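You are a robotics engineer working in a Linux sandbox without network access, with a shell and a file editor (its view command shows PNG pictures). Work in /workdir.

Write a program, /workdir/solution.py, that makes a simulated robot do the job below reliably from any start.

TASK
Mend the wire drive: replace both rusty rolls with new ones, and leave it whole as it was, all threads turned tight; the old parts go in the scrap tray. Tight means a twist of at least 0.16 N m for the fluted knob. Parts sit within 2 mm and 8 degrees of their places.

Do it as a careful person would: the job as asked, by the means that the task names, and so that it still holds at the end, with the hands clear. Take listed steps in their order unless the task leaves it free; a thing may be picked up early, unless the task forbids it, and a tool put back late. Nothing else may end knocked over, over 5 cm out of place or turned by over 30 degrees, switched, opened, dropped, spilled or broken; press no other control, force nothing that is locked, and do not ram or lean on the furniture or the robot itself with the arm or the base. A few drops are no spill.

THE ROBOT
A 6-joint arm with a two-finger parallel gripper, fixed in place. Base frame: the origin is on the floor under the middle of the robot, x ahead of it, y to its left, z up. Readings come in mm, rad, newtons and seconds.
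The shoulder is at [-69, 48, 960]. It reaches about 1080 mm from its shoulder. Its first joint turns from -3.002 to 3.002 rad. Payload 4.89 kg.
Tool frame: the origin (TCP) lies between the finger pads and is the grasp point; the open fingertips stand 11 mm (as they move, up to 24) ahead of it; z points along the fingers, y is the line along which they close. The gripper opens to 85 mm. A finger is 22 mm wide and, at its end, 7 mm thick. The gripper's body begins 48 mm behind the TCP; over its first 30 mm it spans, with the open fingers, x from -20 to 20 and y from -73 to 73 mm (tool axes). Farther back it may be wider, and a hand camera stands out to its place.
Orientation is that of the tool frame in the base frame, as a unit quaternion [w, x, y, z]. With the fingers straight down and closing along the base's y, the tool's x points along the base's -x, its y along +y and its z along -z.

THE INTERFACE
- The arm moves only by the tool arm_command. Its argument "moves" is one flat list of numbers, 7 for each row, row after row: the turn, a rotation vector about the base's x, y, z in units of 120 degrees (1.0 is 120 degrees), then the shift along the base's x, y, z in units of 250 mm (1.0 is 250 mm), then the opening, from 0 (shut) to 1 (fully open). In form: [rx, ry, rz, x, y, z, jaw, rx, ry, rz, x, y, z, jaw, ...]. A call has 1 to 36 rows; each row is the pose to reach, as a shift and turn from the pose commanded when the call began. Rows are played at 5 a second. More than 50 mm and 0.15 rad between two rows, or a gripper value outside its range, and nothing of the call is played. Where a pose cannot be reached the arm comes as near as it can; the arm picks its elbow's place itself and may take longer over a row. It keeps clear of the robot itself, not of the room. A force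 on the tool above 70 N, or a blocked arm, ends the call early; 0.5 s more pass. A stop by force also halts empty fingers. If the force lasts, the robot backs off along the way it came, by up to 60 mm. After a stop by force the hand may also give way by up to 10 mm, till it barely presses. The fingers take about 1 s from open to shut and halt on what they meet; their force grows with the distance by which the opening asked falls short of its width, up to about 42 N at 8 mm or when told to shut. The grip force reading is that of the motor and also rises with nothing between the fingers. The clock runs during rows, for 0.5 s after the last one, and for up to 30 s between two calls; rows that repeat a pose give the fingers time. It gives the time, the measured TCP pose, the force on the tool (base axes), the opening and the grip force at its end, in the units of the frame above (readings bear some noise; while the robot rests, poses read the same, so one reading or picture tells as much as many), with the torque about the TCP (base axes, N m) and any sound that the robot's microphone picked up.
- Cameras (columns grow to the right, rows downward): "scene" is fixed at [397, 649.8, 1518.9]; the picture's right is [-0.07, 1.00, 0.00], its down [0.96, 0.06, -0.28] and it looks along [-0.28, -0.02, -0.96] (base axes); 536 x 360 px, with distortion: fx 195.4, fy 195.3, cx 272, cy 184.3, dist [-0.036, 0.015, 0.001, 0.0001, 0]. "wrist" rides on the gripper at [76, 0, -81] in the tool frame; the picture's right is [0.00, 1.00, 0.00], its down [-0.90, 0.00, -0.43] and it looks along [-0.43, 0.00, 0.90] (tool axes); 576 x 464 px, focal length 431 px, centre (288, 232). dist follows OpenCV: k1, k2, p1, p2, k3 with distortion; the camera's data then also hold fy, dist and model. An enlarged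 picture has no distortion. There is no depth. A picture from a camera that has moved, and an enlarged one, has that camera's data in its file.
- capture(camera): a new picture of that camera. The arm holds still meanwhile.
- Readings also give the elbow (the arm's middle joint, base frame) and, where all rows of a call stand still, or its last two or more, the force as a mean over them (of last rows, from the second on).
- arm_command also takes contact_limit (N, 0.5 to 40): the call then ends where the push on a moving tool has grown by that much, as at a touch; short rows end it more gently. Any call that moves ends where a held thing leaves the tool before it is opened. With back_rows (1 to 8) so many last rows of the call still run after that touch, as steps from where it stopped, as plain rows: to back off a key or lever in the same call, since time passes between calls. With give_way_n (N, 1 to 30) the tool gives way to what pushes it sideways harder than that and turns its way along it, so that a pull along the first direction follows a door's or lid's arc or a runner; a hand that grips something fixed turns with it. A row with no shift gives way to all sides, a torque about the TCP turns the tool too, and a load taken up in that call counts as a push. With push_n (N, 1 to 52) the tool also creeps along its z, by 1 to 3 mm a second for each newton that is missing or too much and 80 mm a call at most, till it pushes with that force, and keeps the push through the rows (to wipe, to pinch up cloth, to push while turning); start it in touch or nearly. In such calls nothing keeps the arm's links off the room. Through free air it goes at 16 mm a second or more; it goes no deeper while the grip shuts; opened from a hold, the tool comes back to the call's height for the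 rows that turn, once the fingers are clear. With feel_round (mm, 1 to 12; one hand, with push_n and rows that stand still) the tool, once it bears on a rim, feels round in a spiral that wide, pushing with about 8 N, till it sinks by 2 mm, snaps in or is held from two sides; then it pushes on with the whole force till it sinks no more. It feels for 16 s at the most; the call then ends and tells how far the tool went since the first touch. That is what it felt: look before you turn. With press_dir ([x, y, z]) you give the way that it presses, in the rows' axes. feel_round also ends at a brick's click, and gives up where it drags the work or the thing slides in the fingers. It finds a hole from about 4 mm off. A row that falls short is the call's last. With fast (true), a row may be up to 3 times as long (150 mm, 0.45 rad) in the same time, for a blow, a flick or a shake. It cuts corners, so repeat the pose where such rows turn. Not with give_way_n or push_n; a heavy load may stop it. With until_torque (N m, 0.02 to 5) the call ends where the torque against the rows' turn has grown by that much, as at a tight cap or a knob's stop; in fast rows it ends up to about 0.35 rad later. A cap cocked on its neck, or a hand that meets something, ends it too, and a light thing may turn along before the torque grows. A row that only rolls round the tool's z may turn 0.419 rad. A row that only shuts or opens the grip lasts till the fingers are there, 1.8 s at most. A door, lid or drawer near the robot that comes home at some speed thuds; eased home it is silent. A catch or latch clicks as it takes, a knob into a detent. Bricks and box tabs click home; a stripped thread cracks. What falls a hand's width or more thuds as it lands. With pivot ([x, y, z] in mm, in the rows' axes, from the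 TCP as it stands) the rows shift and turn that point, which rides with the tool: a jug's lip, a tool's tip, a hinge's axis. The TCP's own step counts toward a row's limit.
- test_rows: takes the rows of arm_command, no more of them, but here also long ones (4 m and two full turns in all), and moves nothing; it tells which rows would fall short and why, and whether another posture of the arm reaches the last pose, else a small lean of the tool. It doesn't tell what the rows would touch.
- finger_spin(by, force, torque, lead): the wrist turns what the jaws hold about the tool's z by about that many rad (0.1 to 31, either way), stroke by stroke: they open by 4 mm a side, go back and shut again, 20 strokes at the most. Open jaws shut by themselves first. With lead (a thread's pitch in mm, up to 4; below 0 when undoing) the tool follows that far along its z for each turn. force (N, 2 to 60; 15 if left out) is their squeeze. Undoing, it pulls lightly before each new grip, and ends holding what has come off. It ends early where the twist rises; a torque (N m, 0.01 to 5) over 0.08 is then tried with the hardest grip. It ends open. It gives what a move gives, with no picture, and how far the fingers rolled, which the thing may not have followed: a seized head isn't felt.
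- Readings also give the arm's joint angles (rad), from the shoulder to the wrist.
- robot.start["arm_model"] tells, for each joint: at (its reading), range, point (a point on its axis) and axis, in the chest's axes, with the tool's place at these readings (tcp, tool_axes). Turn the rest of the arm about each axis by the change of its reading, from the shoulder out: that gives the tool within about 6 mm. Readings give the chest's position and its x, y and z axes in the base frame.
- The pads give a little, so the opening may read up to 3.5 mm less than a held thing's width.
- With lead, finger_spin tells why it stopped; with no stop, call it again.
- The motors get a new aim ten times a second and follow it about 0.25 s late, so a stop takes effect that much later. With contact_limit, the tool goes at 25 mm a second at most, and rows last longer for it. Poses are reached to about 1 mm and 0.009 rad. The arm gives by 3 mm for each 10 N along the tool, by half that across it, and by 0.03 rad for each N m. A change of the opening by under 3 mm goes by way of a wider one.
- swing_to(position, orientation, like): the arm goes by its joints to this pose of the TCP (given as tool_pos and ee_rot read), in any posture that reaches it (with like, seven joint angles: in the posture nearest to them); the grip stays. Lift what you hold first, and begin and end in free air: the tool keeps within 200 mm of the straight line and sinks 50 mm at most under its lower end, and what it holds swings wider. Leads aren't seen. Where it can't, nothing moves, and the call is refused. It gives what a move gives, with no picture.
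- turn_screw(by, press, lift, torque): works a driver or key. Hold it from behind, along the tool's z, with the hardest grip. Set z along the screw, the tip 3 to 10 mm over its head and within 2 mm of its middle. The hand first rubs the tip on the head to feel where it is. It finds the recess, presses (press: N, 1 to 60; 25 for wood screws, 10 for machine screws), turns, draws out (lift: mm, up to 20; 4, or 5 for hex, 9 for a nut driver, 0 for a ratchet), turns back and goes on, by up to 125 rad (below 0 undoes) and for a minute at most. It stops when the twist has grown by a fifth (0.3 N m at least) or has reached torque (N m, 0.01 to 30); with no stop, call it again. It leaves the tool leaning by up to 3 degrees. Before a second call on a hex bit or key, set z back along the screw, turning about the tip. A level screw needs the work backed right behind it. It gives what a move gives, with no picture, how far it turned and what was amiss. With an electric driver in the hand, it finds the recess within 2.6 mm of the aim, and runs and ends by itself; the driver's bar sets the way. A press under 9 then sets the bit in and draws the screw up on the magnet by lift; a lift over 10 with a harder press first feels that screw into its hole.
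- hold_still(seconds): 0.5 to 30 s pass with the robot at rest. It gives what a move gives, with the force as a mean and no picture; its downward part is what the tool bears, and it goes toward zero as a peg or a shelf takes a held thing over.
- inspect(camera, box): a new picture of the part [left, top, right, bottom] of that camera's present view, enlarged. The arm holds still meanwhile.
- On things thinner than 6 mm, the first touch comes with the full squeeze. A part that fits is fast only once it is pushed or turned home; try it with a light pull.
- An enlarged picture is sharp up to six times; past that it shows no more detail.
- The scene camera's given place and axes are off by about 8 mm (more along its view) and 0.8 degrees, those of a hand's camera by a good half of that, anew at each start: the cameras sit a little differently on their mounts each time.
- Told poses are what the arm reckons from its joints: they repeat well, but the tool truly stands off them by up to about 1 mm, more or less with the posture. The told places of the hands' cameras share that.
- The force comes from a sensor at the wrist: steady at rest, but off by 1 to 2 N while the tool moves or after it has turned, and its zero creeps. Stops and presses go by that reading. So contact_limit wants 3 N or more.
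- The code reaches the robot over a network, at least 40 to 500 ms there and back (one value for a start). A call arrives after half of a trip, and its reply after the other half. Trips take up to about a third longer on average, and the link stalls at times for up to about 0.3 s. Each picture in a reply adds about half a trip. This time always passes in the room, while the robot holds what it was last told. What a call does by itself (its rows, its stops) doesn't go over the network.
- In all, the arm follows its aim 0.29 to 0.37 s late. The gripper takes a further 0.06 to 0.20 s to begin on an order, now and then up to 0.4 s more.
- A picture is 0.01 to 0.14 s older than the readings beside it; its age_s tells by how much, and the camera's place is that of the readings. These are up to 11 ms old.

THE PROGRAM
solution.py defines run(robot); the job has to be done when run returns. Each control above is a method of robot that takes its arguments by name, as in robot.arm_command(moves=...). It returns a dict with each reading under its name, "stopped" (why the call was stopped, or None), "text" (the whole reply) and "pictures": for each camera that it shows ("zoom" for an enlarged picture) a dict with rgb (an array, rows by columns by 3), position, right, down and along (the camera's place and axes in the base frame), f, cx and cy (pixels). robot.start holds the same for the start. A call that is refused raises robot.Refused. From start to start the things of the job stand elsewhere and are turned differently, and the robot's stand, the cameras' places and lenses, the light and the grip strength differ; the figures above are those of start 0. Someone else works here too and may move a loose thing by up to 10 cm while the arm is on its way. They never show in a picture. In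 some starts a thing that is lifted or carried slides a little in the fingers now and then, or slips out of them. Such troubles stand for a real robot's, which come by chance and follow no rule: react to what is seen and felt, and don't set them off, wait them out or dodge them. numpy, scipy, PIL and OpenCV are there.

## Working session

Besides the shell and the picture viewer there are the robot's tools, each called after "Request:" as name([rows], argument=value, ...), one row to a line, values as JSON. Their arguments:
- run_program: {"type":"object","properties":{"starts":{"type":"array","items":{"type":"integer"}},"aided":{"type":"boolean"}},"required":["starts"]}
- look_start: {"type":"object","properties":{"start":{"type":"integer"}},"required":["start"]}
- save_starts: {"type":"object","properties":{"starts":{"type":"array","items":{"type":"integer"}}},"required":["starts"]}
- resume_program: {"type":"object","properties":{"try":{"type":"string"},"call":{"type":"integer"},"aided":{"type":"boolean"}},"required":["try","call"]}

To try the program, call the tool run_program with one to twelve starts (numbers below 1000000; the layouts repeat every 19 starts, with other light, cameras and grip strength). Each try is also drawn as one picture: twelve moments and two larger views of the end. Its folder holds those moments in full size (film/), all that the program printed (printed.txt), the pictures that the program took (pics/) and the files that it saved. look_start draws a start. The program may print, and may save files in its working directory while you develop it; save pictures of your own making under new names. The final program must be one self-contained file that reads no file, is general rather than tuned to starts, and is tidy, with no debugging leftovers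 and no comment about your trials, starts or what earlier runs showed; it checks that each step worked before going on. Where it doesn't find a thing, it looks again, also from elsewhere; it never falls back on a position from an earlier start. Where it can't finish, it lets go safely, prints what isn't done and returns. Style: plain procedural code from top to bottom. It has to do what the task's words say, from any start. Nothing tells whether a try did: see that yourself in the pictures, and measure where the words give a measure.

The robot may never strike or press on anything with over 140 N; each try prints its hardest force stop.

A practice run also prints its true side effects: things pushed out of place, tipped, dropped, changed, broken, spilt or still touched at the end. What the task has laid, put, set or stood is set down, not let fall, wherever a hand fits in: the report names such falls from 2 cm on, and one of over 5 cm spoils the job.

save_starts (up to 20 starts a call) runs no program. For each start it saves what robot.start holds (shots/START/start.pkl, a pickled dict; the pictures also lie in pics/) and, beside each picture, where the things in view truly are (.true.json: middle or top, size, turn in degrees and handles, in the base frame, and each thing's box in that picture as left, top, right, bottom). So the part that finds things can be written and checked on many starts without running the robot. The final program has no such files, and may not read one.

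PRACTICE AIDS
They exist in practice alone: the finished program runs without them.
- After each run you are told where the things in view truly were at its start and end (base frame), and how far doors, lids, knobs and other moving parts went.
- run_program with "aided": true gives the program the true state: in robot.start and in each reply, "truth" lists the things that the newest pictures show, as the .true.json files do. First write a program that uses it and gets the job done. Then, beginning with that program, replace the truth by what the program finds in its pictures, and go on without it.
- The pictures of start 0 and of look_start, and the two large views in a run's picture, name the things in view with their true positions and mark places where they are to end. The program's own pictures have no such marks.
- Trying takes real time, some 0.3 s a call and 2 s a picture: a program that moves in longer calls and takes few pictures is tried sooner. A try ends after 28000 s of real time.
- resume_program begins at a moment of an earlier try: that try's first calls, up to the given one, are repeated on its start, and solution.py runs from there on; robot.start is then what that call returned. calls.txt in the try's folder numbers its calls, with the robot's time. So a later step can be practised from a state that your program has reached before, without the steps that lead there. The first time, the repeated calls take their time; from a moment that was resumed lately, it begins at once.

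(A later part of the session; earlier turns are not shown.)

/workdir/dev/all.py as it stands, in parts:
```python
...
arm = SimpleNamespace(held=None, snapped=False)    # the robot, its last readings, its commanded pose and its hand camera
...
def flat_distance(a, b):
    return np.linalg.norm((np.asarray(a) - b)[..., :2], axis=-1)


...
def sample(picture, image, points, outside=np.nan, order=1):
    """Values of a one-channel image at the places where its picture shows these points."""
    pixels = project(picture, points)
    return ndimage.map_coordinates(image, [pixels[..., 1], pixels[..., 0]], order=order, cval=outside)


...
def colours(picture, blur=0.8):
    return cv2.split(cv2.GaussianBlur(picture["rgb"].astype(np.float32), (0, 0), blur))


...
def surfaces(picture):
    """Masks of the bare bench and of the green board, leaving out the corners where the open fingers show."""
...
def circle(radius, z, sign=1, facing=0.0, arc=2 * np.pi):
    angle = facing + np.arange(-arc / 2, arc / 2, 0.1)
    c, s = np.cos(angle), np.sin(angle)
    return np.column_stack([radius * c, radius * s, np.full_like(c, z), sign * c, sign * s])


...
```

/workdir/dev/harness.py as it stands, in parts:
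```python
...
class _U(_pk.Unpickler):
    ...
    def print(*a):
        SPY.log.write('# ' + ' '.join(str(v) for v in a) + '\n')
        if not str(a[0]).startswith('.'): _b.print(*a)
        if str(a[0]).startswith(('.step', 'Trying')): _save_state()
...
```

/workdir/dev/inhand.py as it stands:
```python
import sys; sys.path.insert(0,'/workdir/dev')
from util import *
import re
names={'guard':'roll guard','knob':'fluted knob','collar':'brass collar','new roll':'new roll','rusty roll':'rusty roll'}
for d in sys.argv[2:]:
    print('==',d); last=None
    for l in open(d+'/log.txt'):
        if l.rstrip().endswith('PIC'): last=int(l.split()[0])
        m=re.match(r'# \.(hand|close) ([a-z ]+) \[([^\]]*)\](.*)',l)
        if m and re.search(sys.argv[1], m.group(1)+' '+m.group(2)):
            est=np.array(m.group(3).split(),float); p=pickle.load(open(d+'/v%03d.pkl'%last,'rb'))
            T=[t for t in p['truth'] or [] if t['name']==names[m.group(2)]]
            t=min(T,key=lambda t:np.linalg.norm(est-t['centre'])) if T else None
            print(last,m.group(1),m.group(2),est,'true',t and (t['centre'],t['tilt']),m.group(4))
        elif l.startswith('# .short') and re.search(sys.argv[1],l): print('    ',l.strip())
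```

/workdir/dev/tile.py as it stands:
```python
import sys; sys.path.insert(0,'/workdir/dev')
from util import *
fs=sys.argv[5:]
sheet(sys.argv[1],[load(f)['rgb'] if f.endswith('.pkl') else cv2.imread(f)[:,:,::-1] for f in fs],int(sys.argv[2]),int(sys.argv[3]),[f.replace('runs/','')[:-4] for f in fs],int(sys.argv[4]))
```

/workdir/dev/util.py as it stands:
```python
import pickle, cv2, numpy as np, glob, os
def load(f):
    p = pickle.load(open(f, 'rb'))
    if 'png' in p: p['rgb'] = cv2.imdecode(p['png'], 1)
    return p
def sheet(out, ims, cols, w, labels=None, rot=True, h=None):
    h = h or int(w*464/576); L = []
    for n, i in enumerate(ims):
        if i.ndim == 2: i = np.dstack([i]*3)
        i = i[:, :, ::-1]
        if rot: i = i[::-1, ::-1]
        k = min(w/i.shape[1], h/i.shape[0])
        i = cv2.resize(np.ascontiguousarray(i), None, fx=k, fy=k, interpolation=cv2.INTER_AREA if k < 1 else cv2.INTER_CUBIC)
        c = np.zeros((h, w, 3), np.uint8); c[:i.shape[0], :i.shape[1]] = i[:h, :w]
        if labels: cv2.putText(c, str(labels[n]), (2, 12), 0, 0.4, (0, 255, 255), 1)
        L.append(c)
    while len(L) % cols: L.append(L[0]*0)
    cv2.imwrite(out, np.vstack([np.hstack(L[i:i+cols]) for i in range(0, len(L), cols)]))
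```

```bash
cd /workdir; grep -B4 -A1 'rusty roll left' runs/020_start2/log.txt | cut -c1-180; grep -c leant runs/020_start2/log.txt; tail -12 runs/020_start2/log.txt | cut -c1-200;  python3 dev/tile.py pics/a.png 6 300 0 $(for n in 39 43 60 114 118 135 217 238 240 242 259 261 280 284 352 373 423 425; do printf "runs/020_start2/v%03d.pkl " $n; done)
```

```text
70 grab>set_gap t449 [416.3, 529.3, 764.3] h90 l12 F[-0.1, -0.2, 0.4] Tz0.0 g39.9 
#   grip 39.9
71 carry>move t451 [429.1, 495.9, 787.4] h90 l13 F[-0.3, -0.8, -0.7] Tz0.01 g0.0 stopped in row 8: the held thing left the tool; 
72 carry>move t452 [429.0, 496.3, 787.6] h90 l13 F[-0.5, -0.3, -0.4] Tz0.01 g0.0 
# the rusty roll left the fingers
73 back_off>set_gap t454 [429.0, 496.3, 787.6] h90 l13 F[-0.3, -0.1, -0.3] Tz0.0 g8.1 
0
430 views>look_at>travel>move t1220 [409.5, 567.7, 932.3] h-87 l24 F[4.1, 12.4, 10.8] Tz0.34 g85.2 
431 views>look_at>snap PIC
432 grab>travel>move t1225 [434.2, 546.5, 830.0] h33 l5 F[2.4, 1.6, 14.4] Tz0.12 g61.5 
433 grab>truth_of PIC
434 grab>creep t1227 [433.7, 546.8, 829.5] h33 l5 F[0.6, 0.2, 3.5] Tz0.0 g61.2 stopped in row 3: the force on the tool changed 
435 grab>set_gap t1229 [432.9, 546.5, 833.0] h33 l5 F[2.1, -2.0, 11.3] Tz-0.01 g0.0 
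#   grip 0.0
436 lay>travel>move t1230 [431.5, 546.4, 845.5] h33 l5 F[-0.3, 0.1, -0.1] Tz0.02 g0.0 stopped in row 3: the held thing left the tool; 
437 lay>travel>move t1232 [431.6, 546.5, 845.8] h33 l6 F[0.2, 0.1, -0.4] Tz-0.01 g0.0 
# the arm was stopped on its way
438 back_off>set_gap t1233 [431.6, 546.5, 845.8] h33 l6 F[0.3, 0.2, -0.4] Tz-0.01 g8.1 
439 back_off>move t1234 [431.2, 546.2, 902.6] h33 l6 F[0.1, -0.1, -0.5] Tz-0.02 g8.1 
```

View /workdir/pics/a.png

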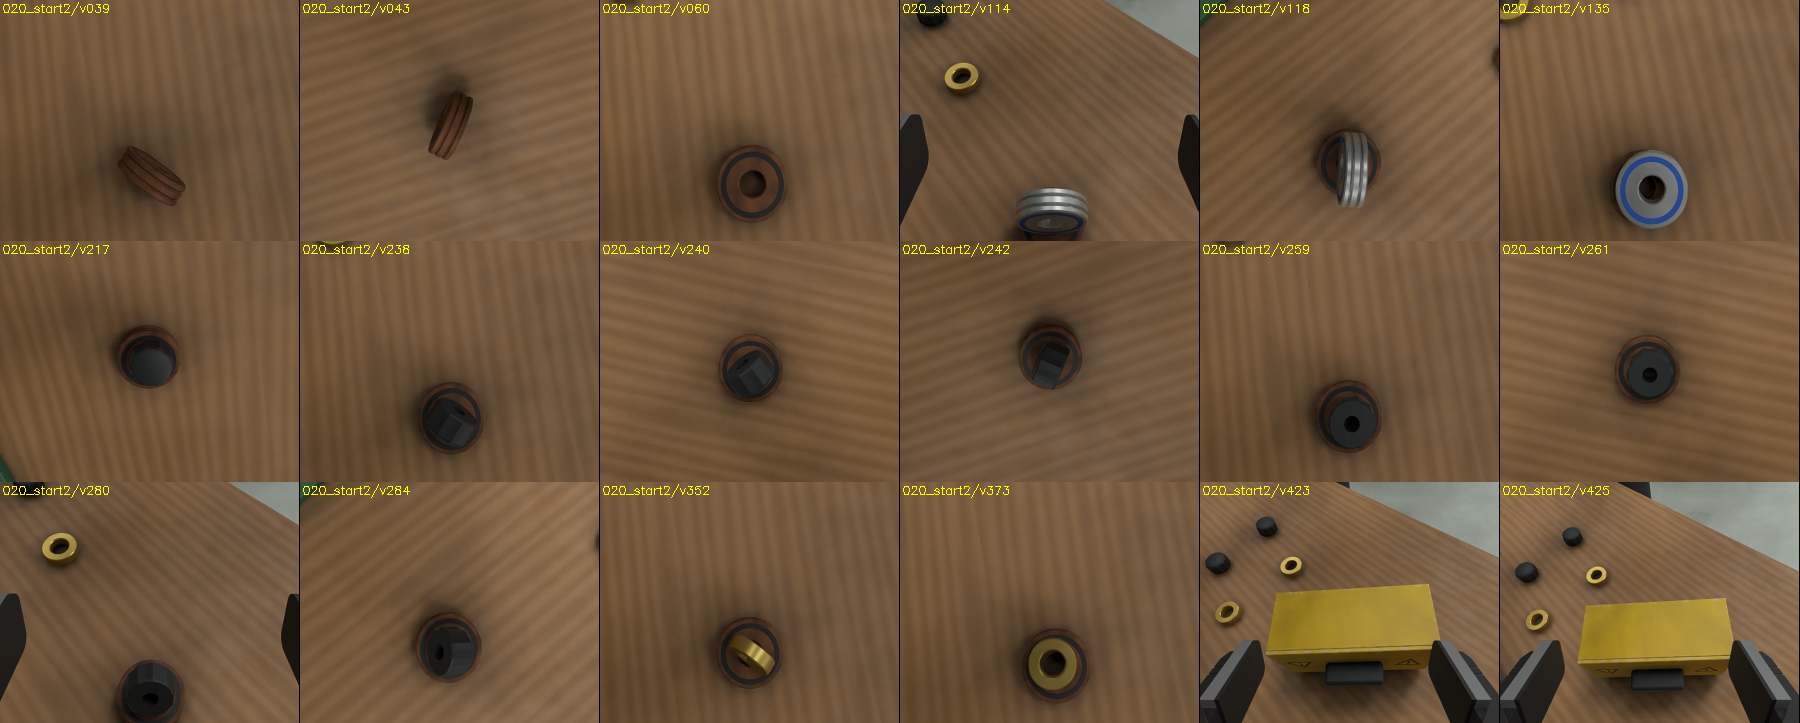

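```bash
cd /workdir; cat > dev/slides.py <<'E'
import sys,re,numpy as np
for d in sys.argv[1:]:
    for l in open(d+'/log.txt'):
        m=re.match(r'# \.hand ([a-z ]+) \[.*moved \[(.*?)\] \[(.*?)\] (.*)',l)
        if m:
            s=np.array(m.group(2).split(),float); r=np.array(m.group(3).split(),float)
            if np.abs(s).max()>1.5 or np.abs(r).max()>3 or float(m.group(4))<0.75: print(d[5:],m.group(1),s,r,m.group(4))
E
python3 dev/slides.py runs/015_start* | head -40; python3 dev/inhand.py 'hand new|short new' runs/015_start10 | cut -c1-160; python3 - <<'E'
import sys; sys.path.insert(0,'/workdir/dev')
from util import *
from all import *
for f in ['020_start2/v039','020_start2/v060']+[ '015_start%d/v146'%s for s in (0,1,2,3,5,7,8,10,12,18)]:
    p=load('runs/%s.pkl'%f); arm.camera_error=p['err']
    t=min([t for t in p['truth'] if t['name']=='rusty roll'],key=lambda t:flat_distance(t['centre'],np.array(p['reading']['tool_pos'])))
    pts=np.array(t['centre'])+(circle(11.5,6)[:,:3] if t['tilt']!=90 else circle(3,19)[:,:3])
    c=np.array([np.median(sample(p,ch,pts)) for ch in colours(p)])
    q=load('runs/%s/v0%s.pkl'%(f.split('/')[0],'17' if '015' in f else '16')); w=np.median(q['rgb'][surfaces(q)[0]],0)
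    print(f,c.round(),((c[0]-c[1])/c.sum()).round(3),w,((w[0]-w[1])/w.sum()).round(3))
E
```

```text
015_start0 knob [-1.59 -0.85 -0.25] [ 0.  -0.7  0. ] 1.0
015_start0 knob [-1.9  -0.94 -0.69] [ 0.  -0.9 -0. ] 1.0
015_start10 knob [-1.93 -0.22  0.15] [ 0. -1.  0.] 1.0
015_start10 knob [-2.07 -0.43 -0.22] [ 0.  -0.6  0. ] 0.97
015_start10 new roll [-0.29  0.07 -0.31] [-0.  -3.3 -0. ] 1.0
015_start11 knob [-2.01 -0.7  -0.58] [ 0.  -1.6  0. ] 1.0
015_start18 knob [-1.87 -0.41  0.58] [ 0.  -0.6  0. ] 0.98
015_start18 knob [-1.71 -0.34 -0.41] [ 0.  -1.1  0. ] 1.0
== runs/015_start10
183 hand new roll [535.73 388.04 850.84] true ([535.0, 387.0, 850.0], 1)  moved [ 0.02 -0.06 -0.47] [ 0.  -0.4  0. ] 1.0
     # .short new roll 17.04 False
     # .short new roll felt 2.24 False
191 hand new roll [535.59 388.02 850.29] true ([535.0, 387.0, 849.0], 1)  moved [ 0.05 -0.05 -0.38] [ 0.  -0.1  0. ] 1.0
     # .short new roll 17.53 False
     # .short new roll felt 3.83 False
199 hand new roll [535.47 388.35 850.88] true ([535.0, 388.0, 850.0], 4)  moved [-0.25 -0.1  -0.09] [ 0.  -1.4  0. ] 1.0
     # .short new roll 18.24 False
     # .short new roll felt 10.04 False
207 hand new roll [535.66 388.12 850.13] true ([535.0, 387.0, 849.0], 7)  moved [-0.29  0.07 -0.31] [-0.  -3.3 -0. ] 1.0
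     # .short new roll 5.77 False
     # .short new roll felt 0.97 False
228 hand new roll [535.99 451.2  850.67] true ([536.0, 451.0, 850.0], 0)  moved [ 0.61  0.05 -0.61] [-0.  -0.3 -0. ] 1.0
     # .short new roll 18.01 False
     # .short new roll felt 0.51 False
020_start2/v039 [66. 42. 26.] 0.182 [131. 100.  70.] 0.103
020_start2/v060 [75. 50. 34.] 0.157 [131. 100.  70.] 0.103
015_start0/v146 [51. 36. 26.] 0.136 [132. 101.  74.] 0.101
015_start1/v146 [53. 38. 26.] 0.128 [121.  94.  68.] 0.095
015_start2/v146 [59. 40. 26.] 0.159 [118.  90.  63.] 0.103
015_start3/v146 [79. 51. 35.] 0.164 [157. 119.  85.] 0.105
015_start5/v146 [52. 34. 23.] 0.163 [134.  97.  64.] 0.125
015_start7/v146 [56. 39. 30.] 0.132 [106.  80.  58.] 0.107
015_start8/v146 [64. 42. 28.] 0.169 [132.  96.  65.] 0.123
015_start10/v146 [56. 36. 24.] 0.17 [124.  94.  65.] 0.106
015_start12/v146 [69. 45. 30.] 0.164 [155. 116.  80.] 0.111
015_start18/v146 [54. 37. 24.] 0.144 [112.  85.  59.] 0.105
```

```bash
cd /workdir; awk '$1>=182 && $1<=212' runs/015_start10/log.txt | grep -v PIC | sed 's/seat>put_on>//' | cut -c1-200; grep -E '\.axis|\.drive|hand rusty|hand collar' runs/015_start10/log.txt | head -7 | cut -c1-120
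```

```text
182 travel>move t359 [535.7, 397.8, 870.8] h90 l26 F[0.2, -0.5, -1.9] Tz-0.03 g39.6 
184 set_down>move t360 [535.6, 397.8, 864.3] h89 l26 F[-0.1, -0.2, -2.2] Tz-0.02 g39.6 
185 set_down>creep t362 [535.3, 398.3, 840.9] h89 l26 F[0.4, -0.1, -1.9] Tz-0.04 g39.6 stopped in row 8: the force on the tool changed 
186 set_down>creep t364 [535.7, 398.3, 841.1] h89 l26 F[-1.8, 2.0, -0.9] Tz-0.02 g39.6 
187 seat>put_on t367 [535.0, 398.0, 825.5] h89 l25 F[-0.1, 1.6, -1.4] Tz0.0 g39.6 the tool went since the first touch: [-0.5, -0.3 | stopped in row 2: it sank and bears again, or is
188 seat>put_on t369 [535.0, 398.1, 826.3] h89 l25 F[0.1, 0.3, -1.5] Tz-0.02 g39.6 
189 creep t371 [535.2, 397.7, 864.8] h89 l25 F[0.0, 0.8, -1.4] Tz-0.02 g39.6 
190 move t372 [535.4, 397.4, 870.0] h89 l25 F[-0.3, 0.3, -1.5] Tz0.01 g39.6 
192 set_down>move t374 [535.4, 397.7, 864.4] h90 l26 F[-0.2, -0.7, -1.0] Tz0.02 g39.6 
193 set_down>creep t376 [535.7, 398.0, 841.2] h90 l27 F[-0.4, 0.5, -0.9] Tz0.02 g39.6 stopped in row 8: the force on the tool changed 
194 set_down>creep t377 [535.6, 398.1, 841.2] h90 l27 F[-0.1, 0.5, -1.2] Tz-0.02 g39.6 
195 seat>put_on t381 [535.4, 397.7, 827.4] h89 l25 F[0.7, 1.9, -2.0] Tz0.0 g39.6 the tool went since the first touch: [-0.1, 0.1, | stopped in row 2: it sank and bears again, or is
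196 seat>put_on t382 [535.4, 397.7, 827.5] h90 l25 F[0.4, 1.3, -3.0] Tz-0.02 g39.6 
197 creep t385 [535.4, 397.4, 864.7] h90 l25 F[0.4, 0.0, -1.8] Tz-0.05 g39.6 
198 move t386 [535.4, 397.3, 870.7] h90 l25 F[0.1, -0.1, -1.9] Tz-0.02 g39.6 
200 set_down>move t387 [535.3, 397.6, 864.1] h89 l28 F[0.1, -0.3, -1.5] Tz-0.02 g39.6 
201 set_down>creep t389 [535.9, 397.7, 841.5] h89 l28 F[-0.8, 0.6, -1.3] Tz0.03 g39.6 stopped in row 8: the force on the tool changed 
202 set_down>creep t390 [535.9, 398.0, 841.7] h89 l28 F[-0.4, 0.5, -1.0] Tz0.0 g39.6 
203 seat>put_on t393 [535.6, 398.0, 833.5] h90 l27 F[-0.1, 1.5, 0.7] Tz0.02 g39.6 the tool went since the first touch: [0.0, 0.4,  | stopped in row 2: it sank and bears again, or is
204 seat>put_on t394 [535.6, 398.1, 833.5] h90 l27 F[-0.1, 1.0, 0.5] Tz0.01 g39.6 
205 creep t397 [535.6, 397.4, 863.4] h89 l27 F[0.0, 0.3, -2.8] Tz-0.01 g39.6 
206 move t398 [535.7, 397.5, 869.4] h89 l27 F[0.1, 0.3, -2.1] Tz-0.03 g39.6 
208 set_down>move t399 [535.7, 398.4, 862.6] h89 l31 F[0.7, 0.3, -1.2] Tz-0.05 g39.6 
209 set_down>creep t402 [535.2, 399.7, 828.3] h89 l31 F[-1.2, 0.9, -1.1] Tz0.06 g39.6 stopped in row 11: the force on the tool changed
210 set_down>creep t403 [535.2, 399.6, 828.5] h89 l31 F[-1.6, 3.7, -0.9] Tz0.01 g39.6 
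211 seat>put_on t408 [535.2, 399.2, 823.7] h89 l31 F[0.5, 1.5, -0.3] Tz0.01 g39.6 the tool went since the first touch: [-0.2, -0.2 | stopped in row 2: it sank and bears again, or is
212 seat>put_on t409 [535.2, 399.2, 823.7] h89 l31 F[-0.1, 0.5, 0.1] Tz0.02 g39.6 
# .drive [535.43 420.51 842.15] 0.10725516999866613 0.9940476190476191 [-3.137e+00 -1.650e-01  1.322e+00 -1.000e-03  2.0
# .axis [ 0.56 -0.64] [0.3  0.13 2.44] 7
# .axis [ 0.37 -0.67] [0.25 0.09 2.43] 7
# .hand collar [535.97 388.87 814.91] moved [-0.99 -0.24 -0.76] [ 0.  -1.7 -0. ] 0.88
# .hand collar [319.23 397.   858.72] moved [-0.29  0.18  0.16] [-0.   1.3 -0. ] 0.94
# .hand collar [536.04 453.11 814.7 ] moved [-1.25  0.03 -0.55] [ 0.  -1.2  0. ] 0.91
# .hand collar [427.11 496.76 859.2 ] moved [-0.03  0.06  0.08] [0.  0.7 0. ] 0.94
```

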